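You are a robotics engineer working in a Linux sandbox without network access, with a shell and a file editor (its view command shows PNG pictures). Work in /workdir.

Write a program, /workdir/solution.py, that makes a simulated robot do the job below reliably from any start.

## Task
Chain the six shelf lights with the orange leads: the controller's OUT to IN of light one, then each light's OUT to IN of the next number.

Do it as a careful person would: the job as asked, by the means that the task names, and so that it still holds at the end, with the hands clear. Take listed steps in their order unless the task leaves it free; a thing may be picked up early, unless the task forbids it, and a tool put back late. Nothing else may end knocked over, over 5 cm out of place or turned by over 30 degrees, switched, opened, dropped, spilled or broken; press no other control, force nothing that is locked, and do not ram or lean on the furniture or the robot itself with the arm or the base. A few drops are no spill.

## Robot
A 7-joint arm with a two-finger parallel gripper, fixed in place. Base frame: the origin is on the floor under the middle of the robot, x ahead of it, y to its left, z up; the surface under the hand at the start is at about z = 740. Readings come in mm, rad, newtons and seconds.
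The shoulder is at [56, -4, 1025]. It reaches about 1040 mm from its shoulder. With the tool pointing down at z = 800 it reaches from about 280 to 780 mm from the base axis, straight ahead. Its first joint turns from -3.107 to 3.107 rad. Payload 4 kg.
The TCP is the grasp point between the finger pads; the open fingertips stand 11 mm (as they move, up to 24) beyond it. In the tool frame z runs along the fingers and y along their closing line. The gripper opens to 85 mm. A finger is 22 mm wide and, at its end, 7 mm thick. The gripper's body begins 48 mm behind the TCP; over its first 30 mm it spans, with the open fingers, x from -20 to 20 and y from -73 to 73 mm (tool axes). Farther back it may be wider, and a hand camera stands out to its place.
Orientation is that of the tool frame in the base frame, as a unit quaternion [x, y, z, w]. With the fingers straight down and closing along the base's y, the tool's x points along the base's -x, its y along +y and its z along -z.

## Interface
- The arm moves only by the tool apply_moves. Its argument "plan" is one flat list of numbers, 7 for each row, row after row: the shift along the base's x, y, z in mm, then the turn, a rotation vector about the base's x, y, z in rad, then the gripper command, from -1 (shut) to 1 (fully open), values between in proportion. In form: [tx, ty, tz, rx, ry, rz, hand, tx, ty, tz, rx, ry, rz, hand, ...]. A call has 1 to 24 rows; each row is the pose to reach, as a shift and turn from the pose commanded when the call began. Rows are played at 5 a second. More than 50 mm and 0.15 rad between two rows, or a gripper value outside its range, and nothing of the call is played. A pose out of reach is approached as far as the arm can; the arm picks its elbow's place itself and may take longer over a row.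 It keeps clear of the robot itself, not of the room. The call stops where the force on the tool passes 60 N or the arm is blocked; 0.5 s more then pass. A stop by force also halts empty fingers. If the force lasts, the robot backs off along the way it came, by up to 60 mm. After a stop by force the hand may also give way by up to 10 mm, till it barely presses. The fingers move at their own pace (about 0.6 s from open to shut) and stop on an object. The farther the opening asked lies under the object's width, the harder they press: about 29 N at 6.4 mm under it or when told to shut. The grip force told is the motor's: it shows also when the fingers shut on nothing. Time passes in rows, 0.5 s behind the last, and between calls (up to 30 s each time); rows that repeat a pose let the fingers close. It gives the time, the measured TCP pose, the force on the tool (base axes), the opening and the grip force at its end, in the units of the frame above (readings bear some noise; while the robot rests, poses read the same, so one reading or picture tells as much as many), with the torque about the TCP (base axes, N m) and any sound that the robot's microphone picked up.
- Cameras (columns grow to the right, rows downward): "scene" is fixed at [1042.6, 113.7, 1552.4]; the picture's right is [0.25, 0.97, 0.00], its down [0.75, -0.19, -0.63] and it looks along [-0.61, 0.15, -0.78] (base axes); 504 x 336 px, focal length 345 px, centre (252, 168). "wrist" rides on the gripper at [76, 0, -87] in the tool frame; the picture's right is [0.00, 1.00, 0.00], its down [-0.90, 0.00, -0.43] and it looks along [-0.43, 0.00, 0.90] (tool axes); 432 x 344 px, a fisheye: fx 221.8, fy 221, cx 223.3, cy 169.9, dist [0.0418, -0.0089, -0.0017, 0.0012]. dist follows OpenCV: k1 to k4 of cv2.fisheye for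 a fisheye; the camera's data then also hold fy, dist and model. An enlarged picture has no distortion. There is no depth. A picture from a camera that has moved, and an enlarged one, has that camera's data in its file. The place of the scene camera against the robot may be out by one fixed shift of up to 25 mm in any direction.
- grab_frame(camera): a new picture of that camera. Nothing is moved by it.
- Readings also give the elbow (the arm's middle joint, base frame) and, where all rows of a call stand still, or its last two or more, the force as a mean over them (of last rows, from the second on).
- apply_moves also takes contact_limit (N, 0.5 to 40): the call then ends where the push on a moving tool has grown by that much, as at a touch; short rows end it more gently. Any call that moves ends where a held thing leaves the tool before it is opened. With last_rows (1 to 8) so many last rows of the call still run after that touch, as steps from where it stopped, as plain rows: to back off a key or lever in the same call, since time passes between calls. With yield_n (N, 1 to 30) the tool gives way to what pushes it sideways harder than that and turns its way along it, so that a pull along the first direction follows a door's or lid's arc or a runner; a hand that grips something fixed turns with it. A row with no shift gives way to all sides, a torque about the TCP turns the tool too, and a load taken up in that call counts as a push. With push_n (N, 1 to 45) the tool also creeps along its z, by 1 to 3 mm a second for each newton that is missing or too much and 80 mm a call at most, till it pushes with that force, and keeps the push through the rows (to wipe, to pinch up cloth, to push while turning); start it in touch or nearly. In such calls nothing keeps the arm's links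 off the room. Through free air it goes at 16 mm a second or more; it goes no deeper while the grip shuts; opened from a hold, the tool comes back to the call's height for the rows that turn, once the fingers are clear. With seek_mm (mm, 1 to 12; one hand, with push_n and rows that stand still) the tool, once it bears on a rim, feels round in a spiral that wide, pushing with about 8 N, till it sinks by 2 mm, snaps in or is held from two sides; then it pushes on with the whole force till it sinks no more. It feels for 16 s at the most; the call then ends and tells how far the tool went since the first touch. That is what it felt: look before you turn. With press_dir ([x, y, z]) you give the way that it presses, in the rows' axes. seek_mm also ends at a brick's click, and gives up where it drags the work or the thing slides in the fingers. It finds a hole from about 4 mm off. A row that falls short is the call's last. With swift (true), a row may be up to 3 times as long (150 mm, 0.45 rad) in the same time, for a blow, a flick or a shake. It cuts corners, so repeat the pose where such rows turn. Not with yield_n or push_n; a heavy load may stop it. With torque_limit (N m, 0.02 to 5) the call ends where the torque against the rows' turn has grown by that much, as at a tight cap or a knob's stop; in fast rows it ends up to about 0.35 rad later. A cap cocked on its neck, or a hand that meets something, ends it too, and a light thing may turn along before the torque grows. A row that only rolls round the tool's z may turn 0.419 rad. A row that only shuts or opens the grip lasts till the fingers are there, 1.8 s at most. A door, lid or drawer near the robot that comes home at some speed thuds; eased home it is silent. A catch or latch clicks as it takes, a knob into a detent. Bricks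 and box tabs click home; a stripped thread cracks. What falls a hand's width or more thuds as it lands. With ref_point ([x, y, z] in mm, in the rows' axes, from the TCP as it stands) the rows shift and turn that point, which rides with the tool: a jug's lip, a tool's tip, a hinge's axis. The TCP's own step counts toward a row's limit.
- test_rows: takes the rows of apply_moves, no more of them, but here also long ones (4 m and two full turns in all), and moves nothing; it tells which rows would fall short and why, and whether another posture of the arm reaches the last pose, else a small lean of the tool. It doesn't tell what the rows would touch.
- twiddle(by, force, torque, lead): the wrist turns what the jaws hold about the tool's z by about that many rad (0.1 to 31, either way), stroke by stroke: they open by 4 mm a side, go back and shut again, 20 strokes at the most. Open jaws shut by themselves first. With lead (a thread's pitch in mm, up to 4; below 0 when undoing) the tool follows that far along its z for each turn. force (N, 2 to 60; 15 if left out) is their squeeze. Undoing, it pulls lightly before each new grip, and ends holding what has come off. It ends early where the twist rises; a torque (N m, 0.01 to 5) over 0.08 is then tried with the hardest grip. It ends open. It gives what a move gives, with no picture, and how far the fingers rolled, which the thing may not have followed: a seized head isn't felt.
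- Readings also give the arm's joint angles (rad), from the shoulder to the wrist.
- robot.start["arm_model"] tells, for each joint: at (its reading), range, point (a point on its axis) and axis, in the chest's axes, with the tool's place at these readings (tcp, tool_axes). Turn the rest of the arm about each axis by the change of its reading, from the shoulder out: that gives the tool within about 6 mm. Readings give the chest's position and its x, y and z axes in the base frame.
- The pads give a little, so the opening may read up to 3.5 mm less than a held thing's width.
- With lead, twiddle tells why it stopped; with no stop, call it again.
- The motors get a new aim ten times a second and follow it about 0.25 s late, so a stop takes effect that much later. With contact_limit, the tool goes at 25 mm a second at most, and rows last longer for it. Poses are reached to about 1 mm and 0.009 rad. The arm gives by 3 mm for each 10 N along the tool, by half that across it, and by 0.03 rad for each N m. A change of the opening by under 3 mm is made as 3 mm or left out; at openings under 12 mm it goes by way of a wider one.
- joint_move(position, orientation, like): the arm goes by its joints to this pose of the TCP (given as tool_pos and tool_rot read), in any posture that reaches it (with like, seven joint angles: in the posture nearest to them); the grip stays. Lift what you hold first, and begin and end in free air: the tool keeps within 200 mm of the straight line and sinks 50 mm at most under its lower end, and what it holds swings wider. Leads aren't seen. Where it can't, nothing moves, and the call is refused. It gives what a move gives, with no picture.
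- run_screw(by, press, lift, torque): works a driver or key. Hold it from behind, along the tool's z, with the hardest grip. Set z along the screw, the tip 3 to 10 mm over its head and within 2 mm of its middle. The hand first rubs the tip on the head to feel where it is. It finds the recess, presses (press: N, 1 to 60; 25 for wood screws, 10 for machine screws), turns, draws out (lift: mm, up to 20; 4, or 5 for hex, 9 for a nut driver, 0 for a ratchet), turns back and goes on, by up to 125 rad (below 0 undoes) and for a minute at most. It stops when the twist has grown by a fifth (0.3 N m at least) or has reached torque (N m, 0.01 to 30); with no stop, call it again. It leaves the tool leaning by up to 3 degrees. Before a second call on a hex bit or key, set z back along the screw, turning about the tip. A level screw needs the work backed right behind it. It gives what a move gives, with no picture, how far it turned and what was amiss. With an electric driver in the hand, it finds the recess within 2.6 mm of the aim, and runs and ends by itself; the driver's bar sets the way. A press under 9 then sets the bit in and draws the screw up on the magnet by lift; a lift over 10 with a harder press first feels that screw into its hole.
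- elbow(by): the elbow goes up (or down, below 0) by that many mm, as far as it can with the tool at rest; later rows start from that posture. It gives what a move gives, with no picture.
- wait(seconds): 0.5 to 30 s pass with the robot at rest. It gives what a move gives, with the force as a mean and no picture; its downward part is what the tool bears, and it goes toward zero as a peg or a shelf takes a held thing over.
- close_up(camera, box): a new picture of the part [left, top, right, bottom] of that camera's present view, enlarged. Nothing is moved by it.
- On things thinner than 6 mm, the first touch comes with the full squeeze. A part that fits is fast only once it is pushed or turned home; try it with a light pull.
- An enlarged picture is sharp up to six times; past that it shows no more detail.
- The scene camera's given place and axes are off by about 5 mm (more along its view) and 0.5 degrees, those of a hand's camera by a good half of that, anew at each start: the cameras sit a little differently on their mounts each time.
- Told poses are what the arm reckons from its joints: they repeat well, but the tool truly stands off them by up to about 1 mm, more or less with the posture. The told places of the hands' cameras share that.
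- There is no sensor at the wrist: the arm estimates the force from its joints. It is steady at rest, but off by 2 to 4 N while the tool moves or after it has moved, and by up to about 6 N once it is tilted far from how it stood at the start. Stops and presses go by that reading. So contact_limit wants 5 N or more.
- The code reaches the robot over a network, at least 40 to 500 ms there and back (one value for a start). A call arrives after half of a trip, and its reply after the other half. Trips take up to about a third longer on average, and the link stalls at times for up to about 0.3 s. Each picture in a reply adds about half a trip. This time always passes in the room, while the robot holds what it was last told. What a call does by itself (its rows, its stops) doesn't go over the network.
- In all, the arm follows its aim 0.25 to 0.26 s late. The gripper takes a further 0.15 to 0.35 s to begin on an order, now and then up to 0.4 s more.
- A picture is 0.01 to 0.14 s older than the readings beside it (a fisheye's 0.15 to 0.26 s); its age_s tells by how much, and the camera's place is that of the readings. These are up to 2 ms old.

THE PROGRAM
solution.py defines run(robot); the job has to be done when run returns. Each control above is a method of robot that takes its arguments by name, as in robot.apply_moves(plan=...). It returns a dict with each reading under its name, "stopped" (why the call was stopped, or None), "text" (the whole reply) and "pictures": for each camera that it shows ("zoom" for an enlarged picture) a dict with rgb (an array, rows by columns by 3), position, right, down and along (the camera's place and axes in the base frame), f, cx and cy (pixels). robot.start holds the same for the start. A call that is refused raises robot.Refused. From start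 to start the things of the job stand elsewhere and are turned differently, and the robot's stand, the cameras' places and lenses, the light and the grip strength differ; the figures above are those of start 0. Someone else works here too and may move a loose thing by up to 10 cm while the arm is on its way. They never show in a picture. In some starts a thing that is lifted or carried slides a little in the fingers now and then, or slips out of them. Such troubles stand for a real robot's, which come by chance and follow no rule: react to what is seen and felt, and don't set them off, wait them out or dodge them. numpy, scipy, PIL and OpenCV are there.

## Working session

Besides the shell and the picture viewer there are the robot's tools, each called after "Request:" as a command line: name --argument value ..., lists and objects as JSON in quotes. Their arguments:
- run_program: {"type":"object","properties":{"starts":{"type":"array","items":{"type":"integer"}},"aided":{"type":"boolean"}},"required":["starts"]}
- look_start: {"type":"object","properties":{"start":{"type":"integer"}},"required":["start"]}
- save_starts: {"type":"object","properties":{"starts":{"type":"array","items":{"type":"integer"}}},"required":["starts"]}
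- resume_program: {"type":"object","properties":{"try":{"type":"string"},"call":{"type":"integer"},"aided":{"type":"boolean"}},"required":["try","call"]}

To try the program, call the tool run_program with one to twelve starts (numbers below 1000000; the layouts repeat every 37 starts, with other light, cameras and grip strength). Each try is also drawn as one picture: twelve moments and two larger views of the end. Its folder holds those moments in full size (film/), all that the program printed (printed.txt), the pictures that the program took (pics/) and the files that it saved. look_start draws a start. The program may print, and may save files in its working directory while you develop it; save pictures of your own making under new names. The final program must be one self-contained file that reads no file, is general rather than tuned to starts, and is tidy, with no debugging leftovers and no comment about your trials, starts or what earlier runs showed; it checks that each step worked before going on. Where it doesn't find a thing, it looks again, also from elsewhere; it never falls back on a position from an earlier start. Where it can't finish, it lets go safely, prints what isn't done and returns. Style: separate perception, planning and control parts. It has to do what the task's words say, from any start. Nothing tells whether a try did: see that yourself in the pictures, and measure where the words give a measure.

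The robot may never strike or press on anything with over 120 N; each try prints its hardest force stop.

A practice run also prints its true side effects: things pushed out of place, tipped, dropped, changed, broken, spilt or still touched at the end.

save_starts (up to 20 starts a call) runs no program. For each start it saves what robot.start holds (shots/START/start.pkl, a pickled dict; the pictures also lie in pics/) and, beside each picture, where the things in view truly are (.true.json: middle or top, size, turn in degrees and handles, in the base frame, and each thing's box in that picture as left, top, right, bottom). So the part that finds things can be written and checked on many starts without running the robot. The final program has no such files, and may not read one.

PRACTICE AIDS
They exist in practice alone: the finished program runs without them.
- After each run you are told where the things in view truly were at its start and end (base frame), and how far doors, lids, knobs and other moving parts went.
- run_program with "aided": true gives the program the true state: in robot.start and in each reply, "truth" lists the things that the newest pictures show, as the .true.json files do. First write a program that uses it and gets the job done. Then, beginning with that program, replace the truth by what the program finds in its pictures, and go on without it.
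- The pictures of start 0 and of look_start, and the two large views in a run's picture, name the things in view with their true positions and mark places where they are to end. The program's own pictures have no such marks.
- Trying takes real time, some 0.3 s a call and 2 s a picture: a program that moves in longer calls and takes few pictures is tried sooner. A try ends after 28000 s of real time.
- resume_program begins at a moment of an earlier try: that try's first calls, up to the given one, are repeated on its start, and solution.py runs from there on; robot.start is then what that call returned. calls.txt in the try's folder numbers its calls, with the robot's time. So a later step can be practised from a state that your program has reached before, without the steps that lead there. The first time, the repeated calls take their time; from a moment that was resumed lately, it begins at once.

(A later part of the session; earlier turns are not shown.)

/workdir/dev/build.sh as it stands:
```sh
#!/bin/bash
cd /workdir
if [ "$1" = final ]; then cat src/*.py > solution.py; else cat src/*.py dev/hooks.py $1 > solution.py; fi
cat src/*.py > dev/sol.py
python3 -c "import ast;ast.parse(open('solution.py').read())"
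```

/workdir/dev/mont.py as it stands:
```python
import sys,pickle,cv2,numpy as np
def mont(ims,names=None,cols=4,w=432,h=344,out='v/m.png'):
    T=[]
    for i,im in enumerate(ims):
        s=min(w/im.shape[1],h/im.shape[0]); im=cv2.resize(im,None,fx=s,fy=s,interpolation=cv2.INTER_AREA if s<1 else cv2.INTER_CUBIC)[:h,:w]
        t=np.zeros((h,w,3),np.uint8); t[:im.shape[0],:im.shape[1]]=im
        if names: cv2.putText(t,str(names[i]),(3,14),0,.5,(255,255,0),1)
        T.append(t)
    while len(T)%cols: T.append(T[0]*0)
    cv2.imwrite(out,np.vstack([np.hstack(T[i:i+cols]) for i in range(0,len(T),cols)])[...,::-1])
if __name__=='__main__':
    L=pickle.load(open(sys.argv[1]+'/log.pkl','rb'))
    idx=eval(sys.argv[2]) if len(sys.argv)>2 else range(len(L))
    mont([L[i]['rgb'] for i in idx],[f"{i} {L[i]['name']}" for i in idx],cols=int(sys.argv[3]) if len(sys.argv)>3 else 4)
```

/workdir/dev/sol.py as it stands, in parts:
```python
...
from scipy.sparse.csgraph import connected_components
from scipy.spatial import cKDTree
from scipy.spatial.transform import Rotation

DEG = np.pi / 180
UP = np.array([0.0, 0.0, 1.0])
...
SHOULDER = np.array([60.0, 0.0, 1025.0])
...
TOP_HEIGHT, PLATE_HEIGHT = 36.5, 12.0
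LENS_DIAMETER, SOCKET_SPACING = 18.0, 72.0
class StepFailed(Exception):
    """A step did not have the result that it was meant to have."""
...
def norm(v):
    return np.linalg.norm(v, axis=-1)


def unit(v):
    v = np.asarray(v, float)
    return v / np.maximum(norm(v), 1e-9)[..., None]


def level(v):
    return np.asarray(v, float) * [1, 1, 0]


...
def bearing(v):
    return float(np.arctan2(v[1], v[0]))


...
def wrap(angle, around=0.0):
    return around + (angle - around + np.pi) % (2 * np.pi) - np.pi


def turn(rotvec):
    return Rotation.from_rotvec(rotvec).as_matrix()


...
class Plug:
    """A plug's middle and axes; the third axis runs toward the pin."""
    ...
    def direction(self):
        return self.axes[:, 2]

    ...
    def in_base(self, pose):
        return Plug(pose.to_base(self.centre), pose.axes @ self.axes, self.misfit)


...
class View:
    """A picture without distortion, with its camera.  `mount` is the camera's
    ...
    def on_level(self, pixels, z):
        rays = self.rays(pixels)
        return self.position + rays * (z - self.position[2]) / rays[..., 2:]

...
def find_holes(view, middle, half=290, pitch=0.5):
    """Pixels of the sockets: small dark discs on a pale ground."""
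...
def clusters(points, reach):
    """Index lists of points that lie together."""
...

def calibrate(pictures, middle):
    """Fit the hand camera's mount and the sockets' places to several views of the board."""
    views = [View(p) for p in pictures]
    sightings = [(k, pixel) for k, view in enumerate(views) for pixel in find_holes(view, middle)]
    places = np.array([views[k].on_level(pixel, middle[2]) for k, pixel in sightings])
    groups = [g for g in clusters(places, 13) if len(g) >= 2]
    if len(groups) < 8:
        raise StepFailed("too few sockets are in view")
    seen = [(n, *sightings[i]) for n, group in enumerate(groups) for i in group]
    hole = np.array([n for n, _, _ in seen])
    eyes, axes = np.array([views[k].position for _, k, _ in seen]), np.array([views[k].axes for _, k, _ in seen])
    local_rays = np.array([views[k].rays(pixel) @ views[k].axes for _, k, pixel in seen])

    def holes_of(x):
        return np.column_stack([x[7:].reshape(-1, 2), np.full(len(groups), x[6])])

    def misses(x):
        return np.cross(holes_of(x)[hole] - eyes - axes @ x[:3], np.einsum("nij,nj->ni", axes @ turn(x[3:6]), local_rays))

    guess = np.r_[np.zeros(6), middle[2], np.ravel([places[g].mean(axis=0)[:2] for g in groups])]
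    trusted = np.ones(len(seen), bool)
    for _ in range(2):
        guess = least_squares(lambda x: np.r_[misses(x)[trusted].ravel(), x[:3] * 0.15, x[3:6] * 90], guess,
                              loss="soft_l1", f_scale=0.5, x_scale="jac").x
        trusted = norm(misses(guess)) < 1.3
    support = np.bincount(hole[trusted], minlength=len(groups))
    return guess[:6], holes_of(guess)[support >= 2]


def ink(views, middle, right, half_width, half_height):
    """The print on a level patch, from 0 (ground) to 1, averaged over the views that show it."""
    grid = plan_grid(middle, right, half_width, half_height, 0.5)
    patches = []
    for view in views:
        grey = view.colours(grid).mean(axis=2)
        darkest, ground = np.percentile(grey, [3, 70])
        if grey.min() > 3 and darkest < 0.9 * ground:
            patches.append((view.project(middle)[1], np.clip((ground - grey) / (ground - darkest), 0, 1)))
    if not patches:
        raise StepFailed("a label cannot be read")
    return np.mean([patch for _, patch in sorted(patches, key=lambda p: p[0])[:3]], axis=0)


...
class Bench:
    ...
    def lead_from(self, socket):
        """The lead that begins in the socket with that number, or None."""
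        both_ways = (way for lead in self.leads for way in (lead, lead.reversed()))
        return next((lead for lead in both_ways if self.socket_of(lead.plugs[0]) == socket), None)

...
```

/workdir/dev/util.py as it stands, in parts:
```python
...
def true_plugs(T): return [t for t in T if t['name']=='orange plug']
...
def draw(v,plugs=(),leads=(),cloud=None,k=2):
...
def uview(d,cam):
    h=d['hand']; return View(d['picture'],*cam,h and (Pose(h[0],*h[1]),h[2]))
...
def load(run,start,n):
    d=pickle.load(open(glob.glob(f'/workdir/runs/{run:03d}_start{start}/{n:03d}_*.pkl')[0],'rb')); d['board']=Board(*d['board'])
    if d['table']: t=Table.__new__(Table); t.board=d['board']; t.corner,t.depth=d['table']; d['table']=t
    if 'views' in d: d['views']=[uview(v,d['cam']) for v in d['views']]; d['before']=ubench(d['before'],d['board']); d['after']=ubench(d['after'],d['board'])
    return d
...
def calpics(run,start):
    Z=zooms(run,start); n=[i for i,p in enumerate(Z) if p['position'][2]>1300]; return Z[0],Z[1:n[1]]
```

View /workdir/v/m.png

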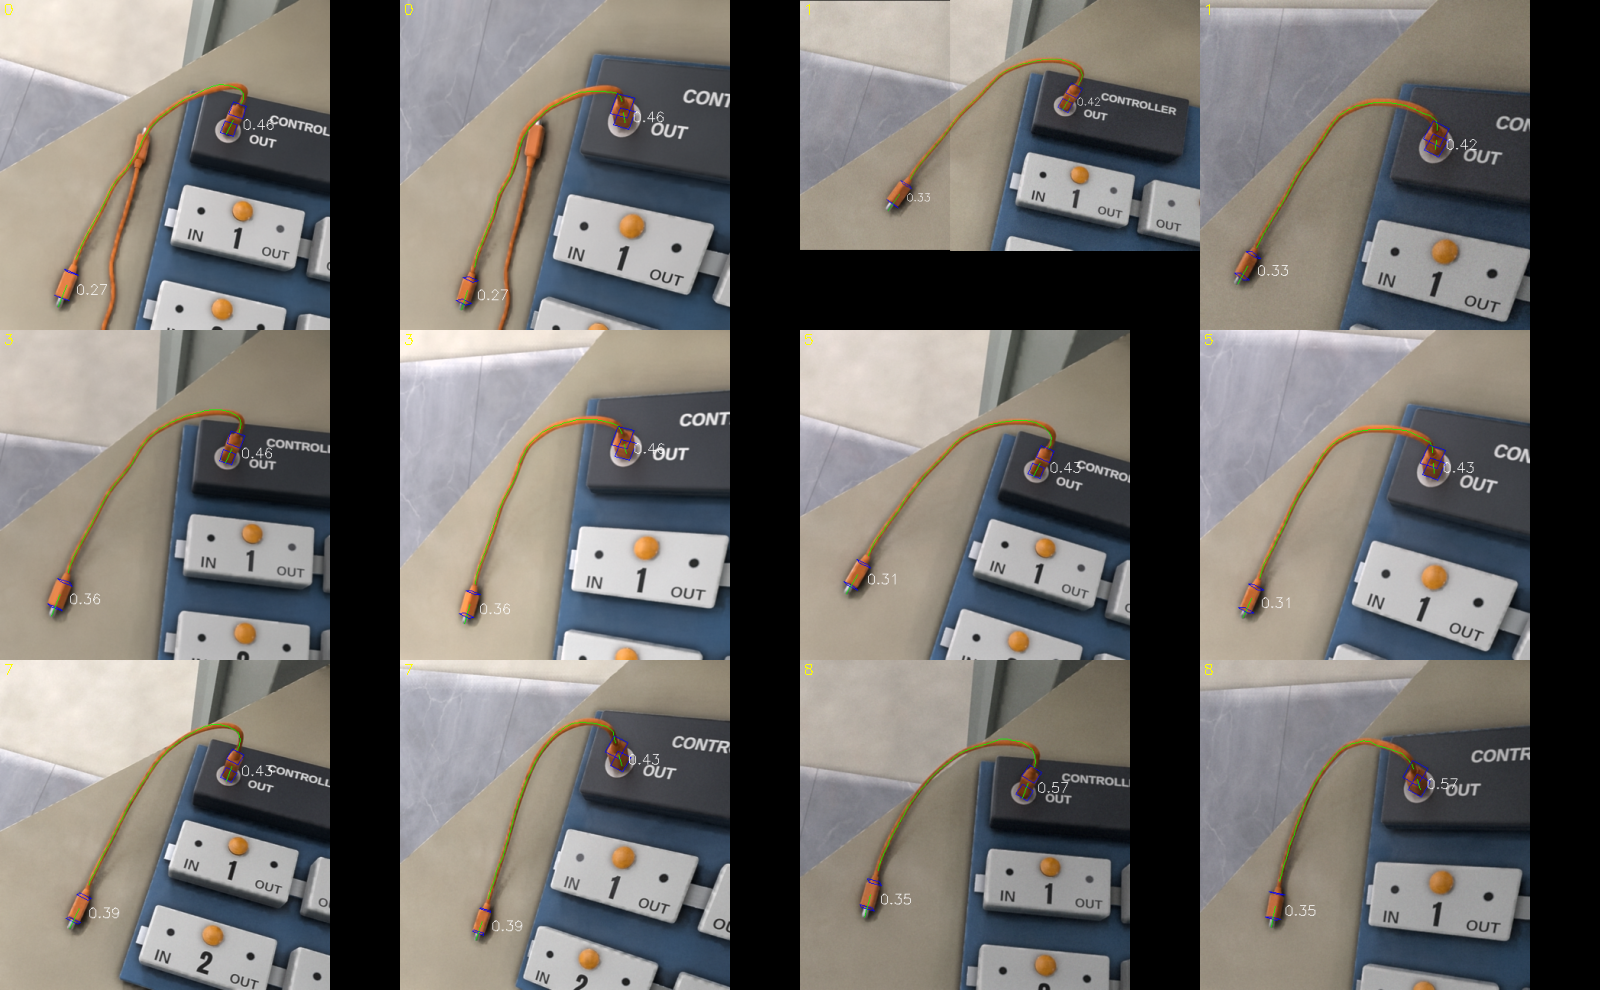

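```bash
cd /workdir && for s in 0 1 3 5 7 8; do echo "== $s"; grep -E "push_n|held " runs/011_start$s/log.txt | grep -v "plan cost" | cut -c1-400; done; cat dev/t12.py | head -40
```

```text
== 0
[102]  held 5 [-5.1 -0.  24.4] 35 est [-5.1 -0.  24.4] 35 true (array([-4.5, -0.6, 24.6]), 1) gap 11.9
[110]    apply_moves {'push_n': 18, 'seek_mm': 8} [467.4, 564.9, 807.8] F [-1.4, 0.9, -0.3] gap 11.9 ['mean force: [0.18, -1.38, 10.27]', 'the tool went since the first touch: [3.3, -2.8, -5.6]', 'stopped in row 3: it sank and bears again, or is held from two sides; the commanded pose is now the measured one']
[112]    apply_moves {'push_n': 28} [468.6, 564.9, 807.2] F [-6.1, -10.1, 26.8] gap 11.9 ['mean force: [-4.93, -7.28, 18.69]']
[114]    apply_moves {'push_n': 40} [469.2, 565.5, 800.7] F [-2.9, -2.2, 1.0] gap 12.2 ['mean force: [-6.33, -12.7, 36.65]', 'heard: snap', 'stops so far: 1, the hardest at 79 N', 'stopped in row 6: the force on the tool passed its limit at 79 N (the readings are from after the stop); the commanded pose is now the m
== 1
[100]  held 5 [-5.  -0.  23.7] 35 est [-5.  -0.  23.7] 35 true (array([-5.2, -0.1, 24. ]), 5) gap 12.0
[105]    apply_moves {'push_n': 18, 'seek_mm': 8} [532.3, 560.9, 809.1] F [0.3, 0.8, 3.0] gap 12.0 ['mean force: [-0.5, -1.02, 9.65]', 'the tool went since the first touch: [0.2, -0.4, -5.3]', 'stopped in row 3: it sank and bears again, or is held from two sides; the commanded pose is now the measured one']
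[106]    apply_moves {'push_n': 28} [532.7, 561.0, 803.6] F [-5.4, -8.9, 21.8] gap 12.0 ['mean force: [-4.01, -7.4, 18.31]', 'heard: snap']
== 3
[112]  held 5 [-4.9 -0.  24.1] 35 est [-4.9 -0.  24.1] 35 true (array([-3.8,  0. , 26.5]), 0) gap 11.9
[128]    apply_moves {'push_n': 18, 'seek_mm': 8} [568.1, 522.7, 810.1] F [1.6, 0.3, -0.1] gap 11.9 ['mean force: [2.83, -0.5, 9.03]', 'the tool went since the first touch: [1.7, -3.5, -5.5]', 'stopped in row 3: it sank and bears again, or is held from two sides; the commanded pose is now the measured one']
[130]    apply_moves {'push_n': 28} [569.2, 522.9, 809.5] F [-5.2, -8.9, 26.8] gap 11.9 ['mean force: [-3.57, -6.41, 18.88]']
[132]    apply_moves {'push_n': 40} [568.2, 524.1, 802.8] F [2.3, -0.5, 2.9] gap 11.9 ['mean force: [-3.87, -8.9, 28.44]', 'heard: snap', 'stops so far: 1, the hardest at 60 N', 'stopped in row 3: the force on the tool passed its limit at 60 N (the readings are from after the stop); the commanded pose is now the me
== 5
[114]  held 5 [-4.8  0.  24.3] 35 est [-4.8  0.  24.3] 35 true (array([-3.2,  0.2, 26.2]), 1) gap 12.2
[128]    apply_moves {'push_n': 18, 'seek_mm': 8} [484.5, 561.8, 809.9] F [2.9, -0.3, -0.7] gap 12.2 ['mean force: [3.63, -0.65, 7.58]', 'the tool went since the first touch: [0.5, -4.7, -6.4]', 'stopped in row 3: it sank and bears again, or is held from two sides; the commanded pose is now the measured one']
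[130]    apply_moves {'push_n': 28} [485.4, 561.8, 809.2] F [-3.6, -10.8, 27.2] gap 12.2 ['mean force: [-1.51, -8.01, 19.7]']
[132]    apply_moves {'push_n': 40} [484.5, 563.4, 803.4] F [-7.0, -14.2, 39.1] gap 12.2 ['mean force: [-5.7, -13.09, 35.13]', 'heard: snap']
== 7
[107]  held 5 [-3.   0.  25.3] 42 est [-3.   0.  25.3] 42 true (array([-2.2,  0. , 24.8]), 0) gap 12.0
[113]    apply_moves {'push_n': 18, 'seek_mm': 8} [479.6, 646.2, 804.6] F [-1.6, 0.1, 2.1] gap 12.0 ['mean force: [-1.9, -1.95, 8.3]', 'the tool went since the first touch: [0.8, -0.4, -6.3]', 'heard: snap', 'stopped in row 3: it sank and bears again, or is held from two sides; the commanded pose is now the measured one']
== 8
[152]  held 6 [-5.5 -0.  24.3] 35 est [-5.5 -0.  24.3] 35 true (array([-6.2, -0.6, 22.1]), 1) gap 12.1
[162]    apply_moves {'push_n': 18, 'seek_mm': 8} [560.4, 540.6, 803.4] F [0.8, -0.4, 2.2] gap 12.1 ['mean force: [0.88, -0.93, 7.61]', 'the tool went since the first touch: [-2.9, 3.5, -9.2]', 'heard: snap', 'stopped in row 3: it sank and bears again, or is held from two sides; the commanded pose is now the measured one']
[224]  held 9 [-0.1 -0.  20.5] 35 est [-0.1 -0.  20.5] 35 true (array([ 0.3, -0.2, 23.6]), 0) gap 12.1
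[234]    apply_moves {'push_n': 18, 'seek_mm': 8} [556.1, 545.2, 808.2] F [-0.3, -1.1, 0.8] gap 12.1 ['mean force: [0.15, -1.68, 8.13]', 'the tool went since the first touch: [-5.0, 1.4, -9.3]', 'heard: snap', 'stopped in row 3: it sank and bears again, or is held from two sides; the commanded pose is now the measured one']
[293]  held 12 [ 0.7  0.  20.1] 35 est [ 0.7  0.  20.1] 35 true (array([ 0.1, -0.1, 23.8]), 2) gap 12.1
[307]    apply_moves {'push_n': 18, 'seek_mm': 8} [553.8, 543.4, 807.8] F [0.2, 0.8, 3.1] gap 12.1 ['mean force: [0.92, -0.1, 7.69]', 'the tool went since the first touch: [-6.9, 0.0, -9.4]', 'heard: snap', 'stopped in row 3: it sank and bears again, or is held from two sides; the commanded pose is now the measured one']
[367]  held 15 [ 0.6 -0.  20.5] 35 est [ 0.6 -0.  20.5] 35 true (array([ 1.1, -0.3, 24.1]), 2) gap 12.1
[387]    apply_moves {'push_n': 18, 'seek_mm': 8} [566.2, 547.5, 818.1] F [-4.2, 4.0, 7.8] gap 12.1 ['mean force: [0.31, -0.34, 8.0]', 'the tool went since the first touch: [5.1, 3.3, -0.2]']
from util import *
I=[]
for s in (0,1,3,5,7,8):
    sc,P=calpics(11,s); b=load(11,s,1)['board']; m,H=calibrate(P,b.middle)
    V=[View(p,m) for p in P]
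    R=[np.round(nearest_distance(v.on_level(find_holes(v,b.middle),H[0,2]),H),1) for v in V]
    print(s,len(P),m[:3],np.round(m[3:]/DEG*10),round(H[0,2],1),b.outputs[0],round(norm(b.inputs[5]-b.inputs[2]),1),[(int((r<5).sum()),float(np.round(r[r<5].mean(),2))) for r in R])
    if s==8: I=[draw(v,cloud=H,k=1) for v in V]; print([ (v.position.round().tolist(),v.focal) for v in V])
mont(I,cols=3,w=480,h=290)
```

```bash
cd /workdir && python3 dev/t12.py | cut -c1-400; cat > dev/t14.py <<'E'
from util import *
for n in (1,4,6,7,9,10,12,15):
    d=load(11,8,n)
    T=d['views'][0].picture['truth'] if 'views' in d else d['scene']['picture']['truth']+d['wrist']['picture']['truth']
    print(n,[(t['name'],t.get('centre',t.get('top')),t.get('yaw')) for t in T if 'orange' not in t['name']][:4])
T=json.load(open('shots/8/pics/000_scene.true.json'))
T=T if isinstance(T,list) else list(T.values())[0]
for t in T:
    if 'orange' not in t['name']: print(str(t)[:200])
E
python3 dev/t14.py | cut -c1-300 | head -40
```

```text
0 5 [ 2.1 -0.5 -0.4] [1. 3. 1.] 776.5 [452.9 582.  776.6] 330.9 [(11, 0.23), (10, 0.09), (12, 0.18), (9, 0.07), (9, 0.11)]
1 6 [-2.1 -1.8 -0.1] [-0. -1.  3.] 776.3 [525.3 577.4 776.3] 330.8 [(12, 0.11), (11, 0.14), (10, 0.05), (12, 0.12), (9, 0.13), (10, 0.1)]
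3 5 [ 1.3 -1.1  0.2] [2. 0. 1.] 778.1 [558.1 541.9 778.2] 331.4 [(12, 0.17), (10, 0.15), (12, 0.17), (9, 0.17), (12, 0.14)]
5 6 [3.7 1.9 0.2] [ 0. -0.  1.] 777.2 [472.8 580.4 777.2] 333.1 [(12, 0.32), (11, 0.2), (11, 0.17), (12, 0.22), (9, 0.2), (9, 0.2)]
7 5 [ 0.7 -1.   1.7] [-0. -1. -0.] 776.1 [469.6 662.7 776.1] 330.4 [(12, 0.14), (11, 0.32), (12, 0.23), (10, 0.34), (12, 0.32)]
8 5 [ 4.7 -2.1  4.8] [ 3. -4.  2.] 775.6 [557.2 554.4 775.6] 254.4 [(11, 0.66), (11, 0.27), (12, 0.63), (12, 0.6), (12, 0.27)]
[([533.0, 183.0, 1085.0], 342.4), ([622.0, 264.0, 1085.0], 418.0), ([601.0, 390.0, 1086.0], 419.2), ([489.0, 460.0, 1086.0], 419.2), ([384.0, 401.0, 1088.0], 340.5)]
1 []
4 []
6 []
7 []
9 []
10 []
12 []
15 []Traceback (most recent call last):
  File "/workdir/dev/t14.py", line 8, in <module>
    for t in T:
             ^
TypeError: 'float' object is not iterable
```

```bash
cd /workdir && python3 -c "
import json
T=json.load(open('shots/8/pics/000_scene.true.json'))
print(T.keys())
for t in T['things']:
    if 'orange' not in t['name']: print(str(t)[:160])
print(T['things'][0])
" | head -20; cat runs/011_start8/printed.txt | tail -5 | cut -c1-600; cat shots/8/pics/000_wrist.json; ls runs/011_start8/pics | head -30; cat runs/011_start8/pics/$(ls runs/011_start8/pics | grep zoom.json | sed -n 3p)
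```

```text
dict_keys(['time_s', 'things'])
{'name': 'orange lead', 'centre': [362.0, 486.0, 744.0], 'corners': [[447.0, 577.0, 746.0], [447.0, 577.0, 746.0], [277.0, 394.0, 746.0], [277.0, 394.0, 746.0]], 'top_z': 746.0, 'box': [121, 288, 235, 308]}
  File "solution.py", line 1520, in push_home
    raise StepFailed("the plug did not snap in")
<run_path>.StepFailed: the plug did not snap in

real 419 sim 387.0 [0, 0, 0, 0, 0, 0] ['387:the plug did not snap in']
{"position": [383.1, -28.2, 1131.4], "right": [0.0018, 1.0, 0.0011], "down": [0.9026, -0.002, 0.4305], "along": [0.4305, 0.0003, -0.9026], "f": 221.8, "cx": 223.3, "cy": 169.9, "fy": 221.0, "dist": [0.0418, -0.0089, -0.0017, 0.0012], "model": "fisheye", "age_s": 0.157}000_scene.json
000_scene.png
000_wrist.json
000_wrist.png
001_wrist.json
001_wrist.png
002_scene.json
002_scene.png
003_scene.json
003_scene.png
004_zoom.json
004_zoom.png
011_zoom.json
011_zoom.png
016_zoom.json
016_zoom.png
017_zoom.json
017_zoom.png
021_zoom.json
021_zoom.png
022_zoom.json
022_zoom.png
026_zoom.json
026_zoom.png
027_zoom.json
027_zoom.png
030_zoom.json
030_zoom.png
036_zoom.json
036_zoom.png
{"position": [626.9, 264.6, 1090.5], "right": [-0.8989, -0.4367, -0.034], "down": [-0.3651, 0.704, 0.6092], "along": [-0.2421, 0.5601, -0.7923], "f": 418.0, "cx": 363.8, "cy": 370.8, "age_s": 0.155}
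```

```bash
cd /workdir && cat > dev/t14.py <<'E'
from util import *
np.set_printoptions(precision=2)
def obs(P,middle):
    views=[View(p) for p in P]
    S=[(k,px) for k,v in enumerate(views) for px in find_holes(v,middle)]
    places=np.array([views[k].on_level(px,middle[2]) for k,px in S])
    G=[g for g in clusters(places,13) if len(g)>=2]
    seen=[(n,*S[i]) for n,g in enumerate(G) for i in g]
    return views,G,places,seen
def fit(o,mode):
    views,G,places,seen=o; K=len(views)
    hole=np.array([n for n,_,_ in seen]); vi=np.array([k for _,k,_ in seen])
    eyes=np.array([views[k].position for k in vi]); axes=np.array([views[k].axes for k in vi])
    xy=np.array([(px-views[k].centre)/views[k].focal for _,k,px in seen])
    def miss(x):
        H=np.column_stack([x[10+6*K:].reshape(-1,2),np.full(len(G),x[6])]); own=x[10:10+6*K].reshape(K,6)[vi]
        r2=(xy**2).sum(1,keepdims=True); q=xy*(1+x[7]+x[8]*r2)*[1,1+x[9]]
        rays=unit(np.column_stack([q,np.ones(len(q))]))
        return np.cross(H[hole]-eyes-own[:,:3]-axes@x[:3],np.einsum('nij,nj->ni',turn(own[:,3:])@axes@turn(x[3:6]),rays))
    x=np.r_[np.zeros(6),776.5,0,0,0,np.zeros(6*K),np.ravel([places[g].mean(0)[:2] for g in G])]
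    wl=10 if 'l' in mode else 1e5; wo=np.tile([.4]*3+[150]*3,K) if 'o' in mode else 1e5
    x=least_squares(lambda x:np.r_[miss(x).ravel(),x[:3]*.08,x[3:6]*45,x[7:10]*wl,x[10:10+6*K]*wo],x,loss='soft_l1',f_scale=.5,x_scale='jac').x
    return x,norm(miss(x)),x[10+6*K:].reshape(-1,2),vi,x[10:10+6*K].reshape(K,6)
for s in (0,1,3,5,7,8):
    sc,P=calpics(11,s); b=load(11,s,1)['board']; o=obs(P,b.middle)
    n=7 if s==8 else 6
    T=true_plugs(load(11,s,n)['views'][0].picture['truth']); t=np.array(max(T,key=lambda t:t['centre'][2])['centre'])
    for mode in ('','l','o','lo'):
        x,r,H,vi,own=fit(o,mode); h=H[norm(H-t[:2]).argmin()]
        print(s,mode.ljust(2),x[:3],x[3:6]/DEG,round(x[6],1),x[7:10]*100,'res',np.array([np.median(r[vi==k]) for k in range(len(P))]),'Cerr',h-t[:2],t[2])
    if s==8: print(own*[1,1,1,57,57,57])
E
python3 dev/t14.py | cut -c1-300 | head -40
```

```text
0    [ 1.91 -0.25 -0.95] [0.16 0.29 0.15] 776.5 [ 0. -0.  0.] res [0.19 0.06 0.15 0.1  0.11] Cerr [-2.2  -0.62] 790.0
0 l  [ 1.73  1.14 -0.61] [0.34 0.34 0.11] 776.4 [ 0.25 -0.45  0.27] res [0.12 0.06 0.1  0.1  0.1 ] Cerr [-2.42 -0.73] 790.0
0 o  [ 1.72 -1.07 -0.55] [0.04 0.3  0.22] 776.6 [ 0. -0. -0.] res [0.05 0.03 0.04 0.02 0.05] Cerr [-1.91 -1.07] 790.0
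0 lo [ 1.7  -0.9  -0.48] [0.07 0.3  0.22] 776.6 [ 0.04 -0.13  0.02] res [0.05 0.03 0.03 0.02 0.04] Cerr [-1.92 -1.16] 790.0
1    [-2.13 -1.86  0.02] [-0.01 -0.12  0.37] 776.3 [ 0. -0. -0.] res [0.09 0.11 0.05 0.11 0.13 0.13] Cerr [ 0.52 -0.61] 789.0
1 l  [-2.15 -1.8   0.06] [-0.03 -0.12  0.37] 776.3 [ 0.21  0.1  -0.02] res [0.09 0.1  0.05 0.12 0.13 0.11] Cerr [ 0.5  -0.15] 789.0
1 o  [-2.53 -1.43 -0.12] [ 0.04 -0.01  0.2 ] 776.4 [ 0. -0. -0.] res [0.04 0.05 0.03 0.05 0.04 0.07] Cerr [-0.29 -0.58] 789.0
1 lo [-2.58 -1.19 -0.09] [0.08 0.   0.19] 776.4 [ 0.02 -0.19  0.02] res [0.04 0.04 0.02 0.04 0.04 0.04] Cerr [-0.33 -0.77] 789.0
3    [ 1.39 -1.17  0.42] [0.2  0.   0.09] 778.1 [ 0. -0.  0.] res [0.12 0.1  0.16 0.14 0.1 ] Cerr [0.28 0.92] 789.0
3 l  [ 1.21 -0.28  0.15] [0.33 0.05 0.02] 778.0 [-0.15 -0.56  0.28] res [0.08 0.1  0.09 0.13 0.04] Cerr [0.05 0.3 ] 789.0
3 o  [ 1.12 -1.62 -0.47] [0.07 0.05 0.06] 778.5 [ 0. -0.  0.] res [0.02 0.04 0.04 0.04 0.04] Cerr [-0.09  1.04] 789.0
3 lo [ 1.17 -1.04 -0.27] [0.14 0.05 0.05] 778.5 [ 0.11 -0.13  0.08] res [0.03 0.04 0.03 0.04 0.03] Cerr [-0.11  1.04] 789.0
5    [ 3.75  2.14 -0.73] [ 0.01 -0.02  0.11] 777.2 [-0.  0. -0.] res [0.3  0.16 0.13 0.22 0.16 0.21] Cerr [0.81 2.05] 788.0
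5 l  [ 3.74  1.92 -0.86] [-0.01 -0.03  0.12] 777.2 [-0.15 -0.04 -0.04] res [0.3  0.15 0.15 0.22 0.14 0.22] Cerr [0.87 1.79] 788.0
5 o  [3.06 1.78 0.24] [ 0.01  0.16 -0.13] 776.9 [-0. -0. -0.] res [0.05 0.05 0.04 0.05 0.06 0.05] Cerr [-0.05  1.12] 788.0
5 lo [3.07 1.58 0.17] [-0.01  0.16 -0.12] 777.0 [-0.09 -0.02 -0.05] res [0.03 0.05 0.03 0.05 0.06 0.06] Cerr [-0.    0.87] 788.0
7    [-0.24 -2.4   6.45] [-0.01  0.06 -0.1 ] 775.5 [-0. -0. -0.] res [0.12 0.21 0.24 0.52 0.18] Cerr [-1.41 -2.62] 789.0
7 l  [-0.39 -2.51  5.12] [ 0.12  0.1  -0.17] 775.4 [-1.19 -1.06  0.01] res [0.1  0.19 0.22 0.52 0.23] Cerr [-1.14 -5.12] 789.0
7 o  [-0.44 -1.75  5.89] [-0.16  0.06  0.01] 779.9 [ 0. -0. -0.] res [0.08 0.1  0.12 0.21 0.27] Cerr [-1.11 -5.18] 789.0
7 lo [-0.45 -1.98  5.9 ] [-0.15  0.06  0.  ] 779.8 [-0.2  -0.19 -0.05] res [0.08 0.09 0.11 0.21 0.27] Cerr [-1.02 -5.79] 789.0
8    [ 5.2  -2.65  7.52] [ 0.38 -0.57  0.35] 775.6 [-0.  0.  0.] res [0.49 0.26 0.5  0.53 0.22] Cerr [ 3.   -4.75] 789.0
8 l  [ 5.15 -2.21  4.4 ] [ 0.53 -0.56  0.36] 775.5 [-1.59 -1.1   0.21] res [0.49 0.23 0.49 0.48 0.25] Cerr [ 3.16 -6.35] 789.0
8 o  [ 1.6  -1.45  0.86] [ 0.2   0.16 -0.06] 776.9 [ 0. -0. -0.] res [0.07 0.06 0.04 0.05 0.04] Cerr [ 0.13 -2.65] 789.0
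8 lo [ 1.6  -1.46  0.85] [ 0.22  0.16 -0.06] 776.9 [-0.12 -0.17 -0.01] res [0.06 0.06 0.04 0.05 0.04] Cerr [ 0.17 -3.  ] 789.0
[[ 0.26 -0.08  0.81  0.05 -0.06 -0.02]
 [-0.22 -0.03 -0.25 -0.02  0.02  0.04]
 [-0.12 -0.22 -0.07 -0.05 -0.   -0.03]
 [-0.    0.27 -0.09  0.04  0.02  0.03]
 [ 0.09  0.06 -0.28  0.01  0.01 -0.01]]
```

```bash
cd /workdir && cat dev/t11.py | head -20; python3 - <<'E'
import re
s=open('src/30_board.py').read()
a=s.index('def calibrate'); b=s.index('def ink(')
new='''def calibrate(pictures, middle):
    """Fit the hand camera's mount and the sockets' places to several views of the board.
    The arm may stand a little off in each view; the spacing of a light's sockets gives the scale."""
    views = [View(p) for p in pictures]
    sightings = [(k, pixel) for k, view in enumerate(views) for pixel in find_holes(view, middle)]
    places = np.array([views[k].on_level(pixel, middle[2]) for k, pixel in sightings])
    groups = [g for g in clusters(places, 13) if len(g) >= 2]
    if len(groups) < 8:
        raise StepFailed("too few sockets are in view")
    seen = [(n, *sightings[i]) for n, group in enumerate(groups) for i in group]
    hole, shot = np.array([(n, k) for n, k, _ in seen]).T
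    eyes, axes = np.array([views[k].position for k in shot]), np.array([views[k].axes for k in shot])
    local_rays = np.array([views[k].rays(pixel) @ views[k].axes for _, k, pixel in seen])
    spreads = np.r_[[2.0] * 3, [0.004] * 3, np.tile([0.3] * 3 + [0.0008] * 3, len(views))]

    def holes_of(x):
        return np.column_stack([x[len(spreads):-1].reshape(-1, 2), np.full(len(groups), x[-1])])

    def misses(x):
        own = x[6:len(spreads)].reshape(-1, 6)[shot]
        rays = np.einsum("nij,nj->ni", turn(own[:, 3:]) @ axes @ turn(x[3:6]), local_rays)
        return np.cross(holes_of(x)[hole] - eyes - own[:, :3] - axes @ x[:3], rays)

    def spacings(x):
        return pdist(holes_of(x)) - SOCKET_SPACING

    def errors(x):
        return np.r_[misses(x)[trusted].ravel() / noise, x[:len(spreads)] / spreads, spacings(x)[paired] / 0.15]

    guess = np.r_[0 * spreads, np.ravel([places[g].mean(axis=0)[:2] for g in groups]), middle[2]]
    trusted, paired = np.ones(len(seen), bool), []
    for noise in (0.4, 0.15, 0.07):
        guess = least_squares(errors, guess, loss="soft_l1", f_scale=1.5, x_scale="jac", ftol=1e-4).x
        trusted, paired = norm(misses(guess)) < 0.5 + 2 * noise, np.abs(spacings(guess)) < 1.5
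    support = np.bincount(hole[trusted], minlength=len(groups))
    return guess[:6], holes_of(guess)[support >= 2]


'''
open('src/30_board.py','w').write(s[:a]+new+s[b:])
s=open('src/10_base.py').read().replace('from scipy.spatial import cKDTree\n','from scipy.spatial import cKDTree\nfrom scipy.spatial.distance import pdist\n'); open('src/10_base.py','w').write(s)
E
dev/build.sh; cat > dev/t14.py <<'E'
from util import *
import sol
np.set_printoptions(precision=2)
D=[]
for s in (0,1,3,5,7,8):
    sc,P=calpics(11,s); b=load(11,s,1)['board']; n=7 if s==8 else 6
    T=true_plugs(load(11,s,n)['views'][0].picture['truth']); t=np.array(max(T,key=lambda t:t['centre'][2])['centre'])
    D.append((s,P,b.middle,t))
for s in (0,1,2,3,7,10,11):
    o=pickle.load(open(f'/workdir/runs/010_start{s}/out.pkl','rb')); D.append((s,o['cal'],o['mid'],None))
for s,P,mid,t in D:
  for sp in (999,72):
    sol.SOCKET_SPACING=sp; t0=time.time()
    m,H=calibrate(P,mid); d=pdist(H)
    print(s,sp,m[:3],m[3:]/DEG,round(H[0,2],1),len(H),d[abs(d-72)<3],'Cerr',t is not None and H[norm(H-t).argmin()][:2]-t[:2],round(time.time()-t0,1))
E
python3 dev/t14.py | cut -c1-300 | head -40
```

```text
from util import *
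I=[]
for i in (0,3,7):
    o=pickle.load(open(f'runs/010_start{i}/out.pkl','rb')); m,w,b=pickle.load(open(f'runs/010_start{i}/board.pkl','rb')); b=Board(*b)
    sm=fit_scene_mount(o['scene'],b); sv=View(o['scene'],sm); sv=View(o['scene'],sm,white_of([sv],b)); sp=orange_spots(sv,b); print(sm[:3],sm[3:]/DEG,len(sp),len(biggest_patch(sp)))
    pass
    B=Bench(b); V=[]
    for k in (0,1):
        t0=time.time(); vs=[View(p,m,w) for p in o['sur'][k]]; V+=vs; B.update(Sighting(vs,b)); print(len(B.leads),time.time()-t0)
    T=Table(V,b,np.concatenate([l.points for l in B.leads])); I.append(np.dstack([np.clip(T.depth*3,0,255)]*3).astype(np.uint8))
    uv=lambda p:np.rint((p-b.inputs[2])@b.axes)[:2]; ang=lambda a:round((a-bearing(b.axes[:,1]))/DEG)
    for link in range(6):
        t0=time.time(); ch=[]
        for lead in B.loose:
            oth=np.concatenate([np.zeros((0,3)),*(x.points for x in B.loose if x is not lead)]); ch+=[(x,B.obstacles(x.plugs[0]),oth) for x in (lead,lead.reversed())]
        P=opening_plans(b.links[link],ch,b,T,B.obstacles(leads=[l for l in B.leads if l not in B.loose]))
        if not P: print('none',[(uv(c[0].plugs[0].centre),c[0].plugs[0].centre,c[0].plugs[0].direction,len(grips_of(c[0].plugs[0],c[1]))) for c in ch]); break
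        p=P[0]; t1=time.time(); B.leads=[l for l in B.leads if p.grip.plug not in l.plugs]
        d=unit(level(p.trailing-p.socket)); A=seated_plug(p.socket); Bp=Plug.along(p.trailing-17*d+15*UP,d-.8*UP); ia=int(norm(b.sockets-p.socket).argmin()); B.standing[ia]=A
        q=closing_plans(Lead((A,Bp),None),b.sockets[ia^1],B.obstacles(Bp))
0 999 [ 1.71 -1.05 -0.72] [0.03 0.3  0.26] 776.7 12 [71.81 71.88 71.83 71.8  71.77] Cerr [-1.75 -1.02] 1.6
0 72 [ 1.7  -0.91 -1.42] [0.03 0.3  0.25] 776.5 12 [71.99 72.05 72.   71.98 71.96] Cerr [-1.85 -0.54] 1.6
1 999 [-2.57 -1.55  0.1 ] [ 0.03 -0.01  0.23] 776.4 12 [71.69 71.66 71.71 71.72 71.75] Cerr [-0.16 -0.71] 1.8
1 72 [-2.57 -1.24 -1.12] [ 0.03 -0.02  0.24] 776.3 12 [71.98 71.95 71.99 72.01 72.03] Cerr [-0.16  0.13] 1.8
3 999 [ 1.21 -1.74 -0.23] [0.07 0.04 0.07] 778.3 12 [71.97 71.92 71.96 71.93 71.93] Cerr [-0.04  0.93] 1.5
3 72 [ 1.2  -1.7  -0.45] [0.07 0.04 0.07] 778.3 12 [72.02 71.98 72.01 71.99 71.99] Cerr [-0.07  1.08] 1.5
5 999 [3.04 1.72 0.56] [ 0.01  0.18 -0.17] 776.8 12 [72.26 72.24 72.3  72.23 72.2 ] Cerr [-0.19  0.8 ] 1.9
5 72 [3.02 1.44 1.58] [ 0.01  0.18 -0.17] 776.9 12 [72.02 72.   72.05 71.99 71.97] Cerr [-0.1   0.15] 2.2
7 999 [ 0.49 -0.87  1.36] [-0.09 -0.09 -0.03] 777.4 12 [71.54 71.52 71.58 71.54 71.51] Cerr [-1.56 -1.08] 1.6
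7 72 [ 0.5  -0.49 -0.44] [-0.1  -0.09 -0.02] 777.1 12 [71.99 71.97 72.02 71.98 71.96] Cerr [-1.71  0.19] 1.6
8 999 [ 1.38 -1.43  0.68] [ 0.2   0.23 -0.14] 777.0 12 [71.06 71.15 71.14 71.1  71.09] Cerr [-0.21 -2.71] 1.5
8 72 [ 1.39 -0.55 -3.02] [ 0.2   0.23 -0.14] 776.7 12 [71.92 72.   72.   71.96 71.97] Cerr [-0.39 -0.54] 1.5
0 999 [ 1.65 -1.14 -0.61] [0.03 0.33 0.15] 776.5 12 [71.86 71.83 71.83 71.8  71.82] Cerr False 1.4
0 72 [ 1.65 -1.   -1.27] [0.03 0.33 0.15] 776.4 12 [72.02 72.   72.   71.97 71.99] Cerr False 1.5
1 999 [-2.78 -1.77  0.2 ] [0.   0.04 0.2 ] 776.5 12 [71.64 71.65 71.68 71.69 71.77] Cerr False 1.8
1 72 [-2.78 -1.43 -1.11] [0.   0.04 0.21] 776.4 12 [71.96 71.96 71.98 71.99 72.06] Cerr False 1.8
2 999 [ 2.44 -1.82 -0.26] [ 0.13 -0.15 -0.07] 776.6 12 [72.36 72.31 72.36 72.31 72.35] Cerr False 1.4
2 72 [ 2.43 -2.1   1.05] [ 0.13 -0.15 -0.07] 776.8 12 [72.03 71.99 72.03 71.99 72.02] Cerr False 1.5
3 999 [ 1.2  -1.6  -0.75] [ 0.08  0.05 -0.  ] 778.1 12 [72.05 71.96 72.03 72.08 72.11] Cerr False 1.7
3 72 [ 1.23 -1.64 -0.56] [0.08 0.04 0.  ] 778.2 12 [72.01 71.93 71.99 72.03 72.05] Cerr False 2.5
7 999 [ 0.42 -0.84  1.68] [-0.09 -0.05 -0.12] 777.8 12 [71.43 71.4  71.43 71.41 71.37] Cerr False 2.3
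7 72 [ 0.41 -0.35 -0.63] [-0.09 -0.05 -0.11] 777.5 12 [72.   71.98 71.99 71.98 71.95] Cerr False 2.4
10 999 [3.38 1.18 0.65] [-0.02  0.07  0.  ] 777.2 12 [71.9  71.85 71.97 71.98 72.02] Cerr False 3.1
10 72 [3.4  1.23 0.43] [-0.02  0.06  0.01] 777.2 12 [71.96 71.92 72.02 72.03 72.06] Cerr False 2.8
11 999 [ 0.61  2.49 -1.35] [0.18 0.   0.14] 775.7 12 [71.89 71.91 71.91 71.87 71.88] Cerr False 2.5
11 72 [ 0.6   2.61 -1.81] [0.18 0.   0.14] 775.7 12 [71.99 72.01 72.01 71.97 71.99] Cerr False 2.9
```

```bash
cd /workdir
cat > dev/t15.py <<'E'
from util import *
I=[];N=[]
for f in sorted(glob.glob('/workdir/runs/011_start*/*_held.pkl'))[:8]:
    s=int(f.split('start')[1].split('/')[0]); n=int(f.split('/')[-1][:3]); d=load(11,s,n)
    w,sc=uview(d['wrist'],d['cam']),uview(d['scene'],d['scn']); pose=w.hand[0]; p=Plug(*d['held']).in_base(pose)
    I+=[draw(w,[p],k=1),draw(sc,[p],k=1)]; N+=[f'{s} {n}']*2
mont(I,N,cols=4,w=380,h=330)
E
python3 dev/t15.py
```

```text
(no output)
```

View /workdir/v/m.png

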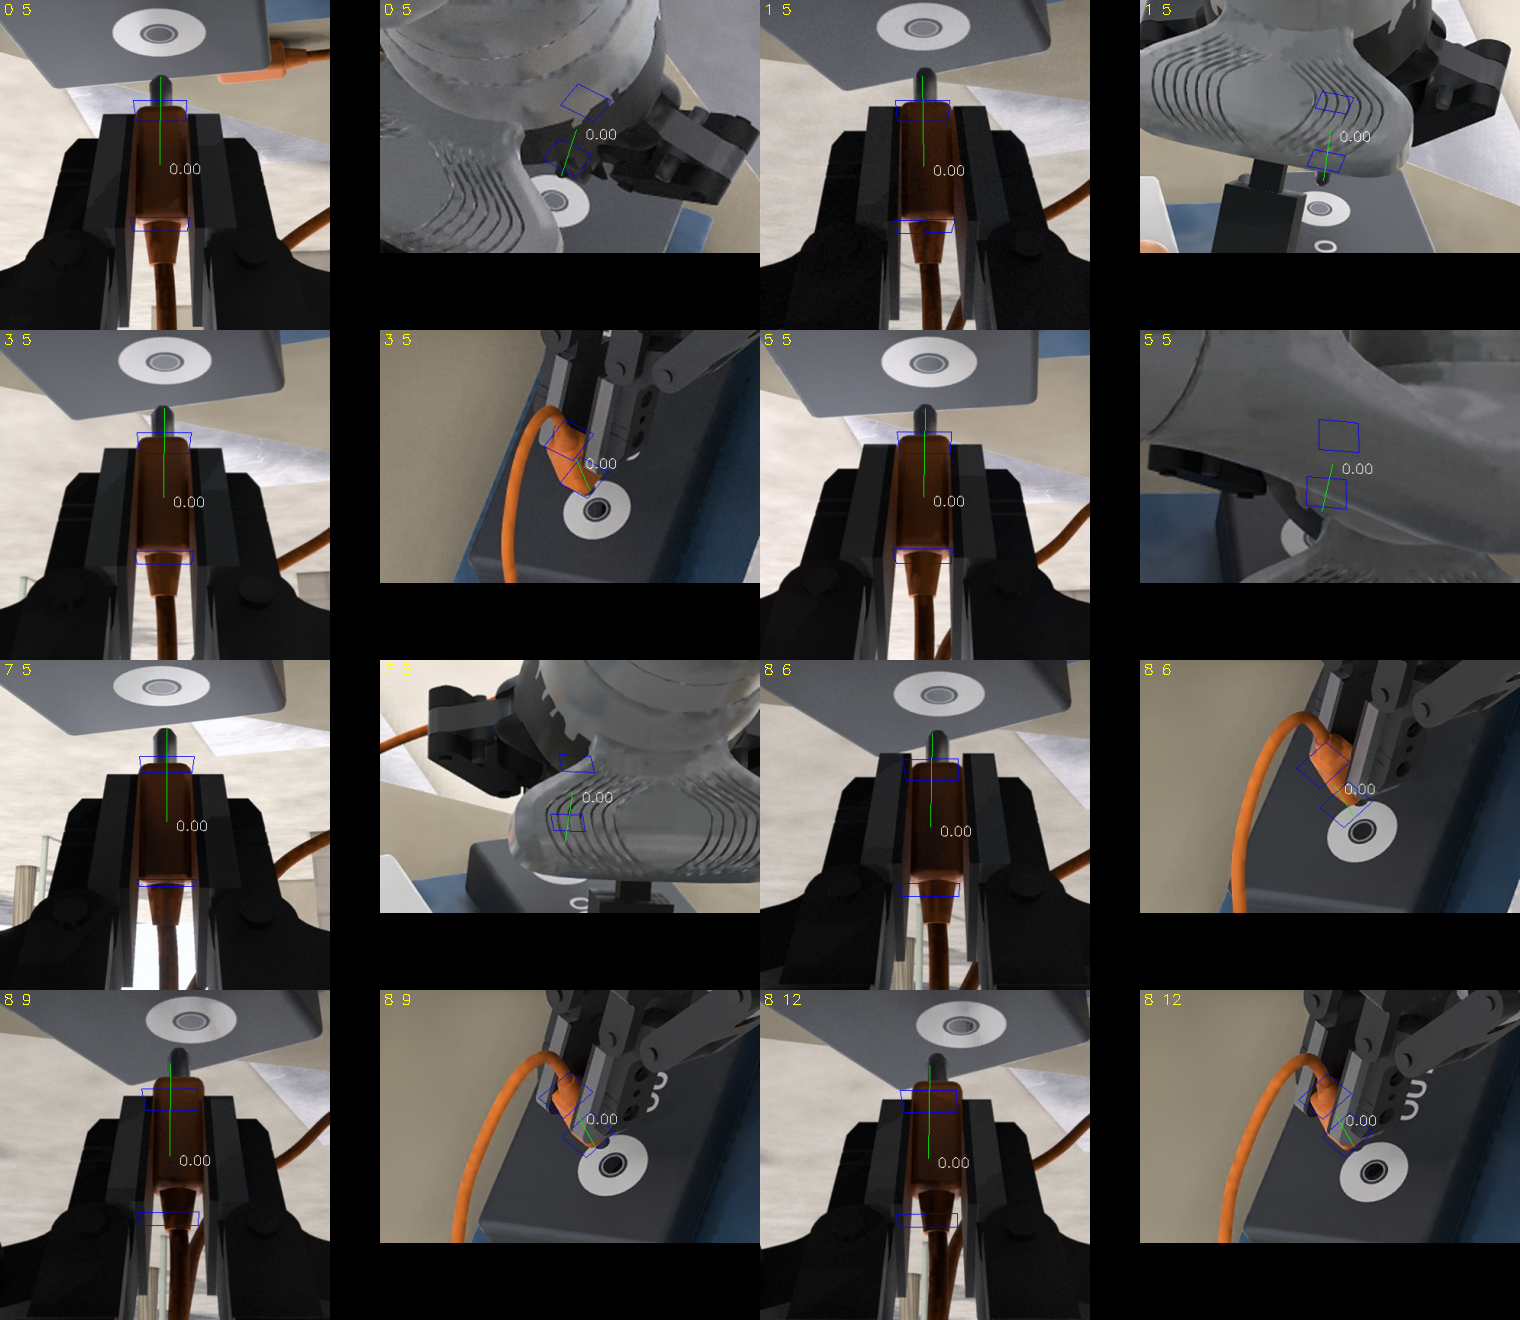

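```bash
cd /workdir && cat > dev/t13.py <<'E'
from util import *
for s in (0,1,3,5,7):
    d=load(11,s,6); b=d['board']; l=d['after'].lead_from(0)
    uv=lambda p:np.rint((p-b.inputs[2])@b.axes+[0,0,TOP_HEIGHT]).astype(int); ang=lambda a:round(wrap(a-bearing(b.axes[:,1]))/DEG)
    A,B=l.plugs; e=unit(level(B.centre-A.centre)); R=np.column_stack([e,np.cross(UP,e),UP])
    print(s,'shoulder',uv(SHOULDER),'B',uv(B.centre),'D',round(norm(level(B.centre-A.centre))),'bearing',ang(bearing(e)),'heading',ang(bearing(B.direction)),'pitch',round(np.arcsin(-B.direction[2])/DEG))
    print('   ',np.rint((l.cord[::4]-level(A.centre)-UP*b.table)@R).astype(int).tolist())
E
python3 dev/t13.py
```

```text
0 shoulder [  89 -528  285] B [-107    0    6] D 206 bearing 146 heading 173 pitch 0
    [[-1, 0, 72], [6, -7, 92], [24, -22, 90], [38, -34, 74], [56, -41, 60], [75, -39, 46], [95, -36, 34], [117, -34, 25], [139, -27, 18], [161, -21, 11], [183, -13, 5]]
1 shoulder [  89 -568  285] B [-146   44    6] D 198 bearing 129 heading 160 pitch 0
    [[-1, 1, 72], [5, -7, 91], [19, -25, 87], [33, -39, 74], [50, -49, 61], [71, -47, 49], [91, -44, 37], [112, -41, 25], [133, -33, 15], [154, -25, 9], [175, -14, 6]]
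3 shoulder [  17 -566  283] B [-134   29    6] D 200 bearing 135 heading 167 pitch 0
    [[0, 1, 70], [6, -5, 91], [22, -22, 90], [36, -36, 77], [52, -47, 63], [70, -48, 48], [91, -46, 36], [112, -42, 26], [133, -35, 18], [155, -26, 12], [176, -16, 7]]
5 shoulder [ 141 -529  284] B [-128   27    6] D 199 bearing 136 heading 171 pitch 0
    [[-1, 1, 70], [5, -8, 90], [22, -24, 90], [36, -38, 78], [53, -48, 64], [73, -49, 50], [93, -48, 38], [113, -44, 24], [133, -38, 13], [155, -29, 9], [175, -17, 7]]
7 shoulder [ 171 -593  285] B [-94   5  10] D 194 bearing 148 heading 177 pitch 0
    [[0, 1, 72], [4, -7, 91], [16, -26, 88], [26, -40, 71], [44, -48, 57], [65, -47, 46], [86, -45, 34], [106, -39, 23], [128, -31, 16], [150, -23, 12], [171, -13, 10]]
```

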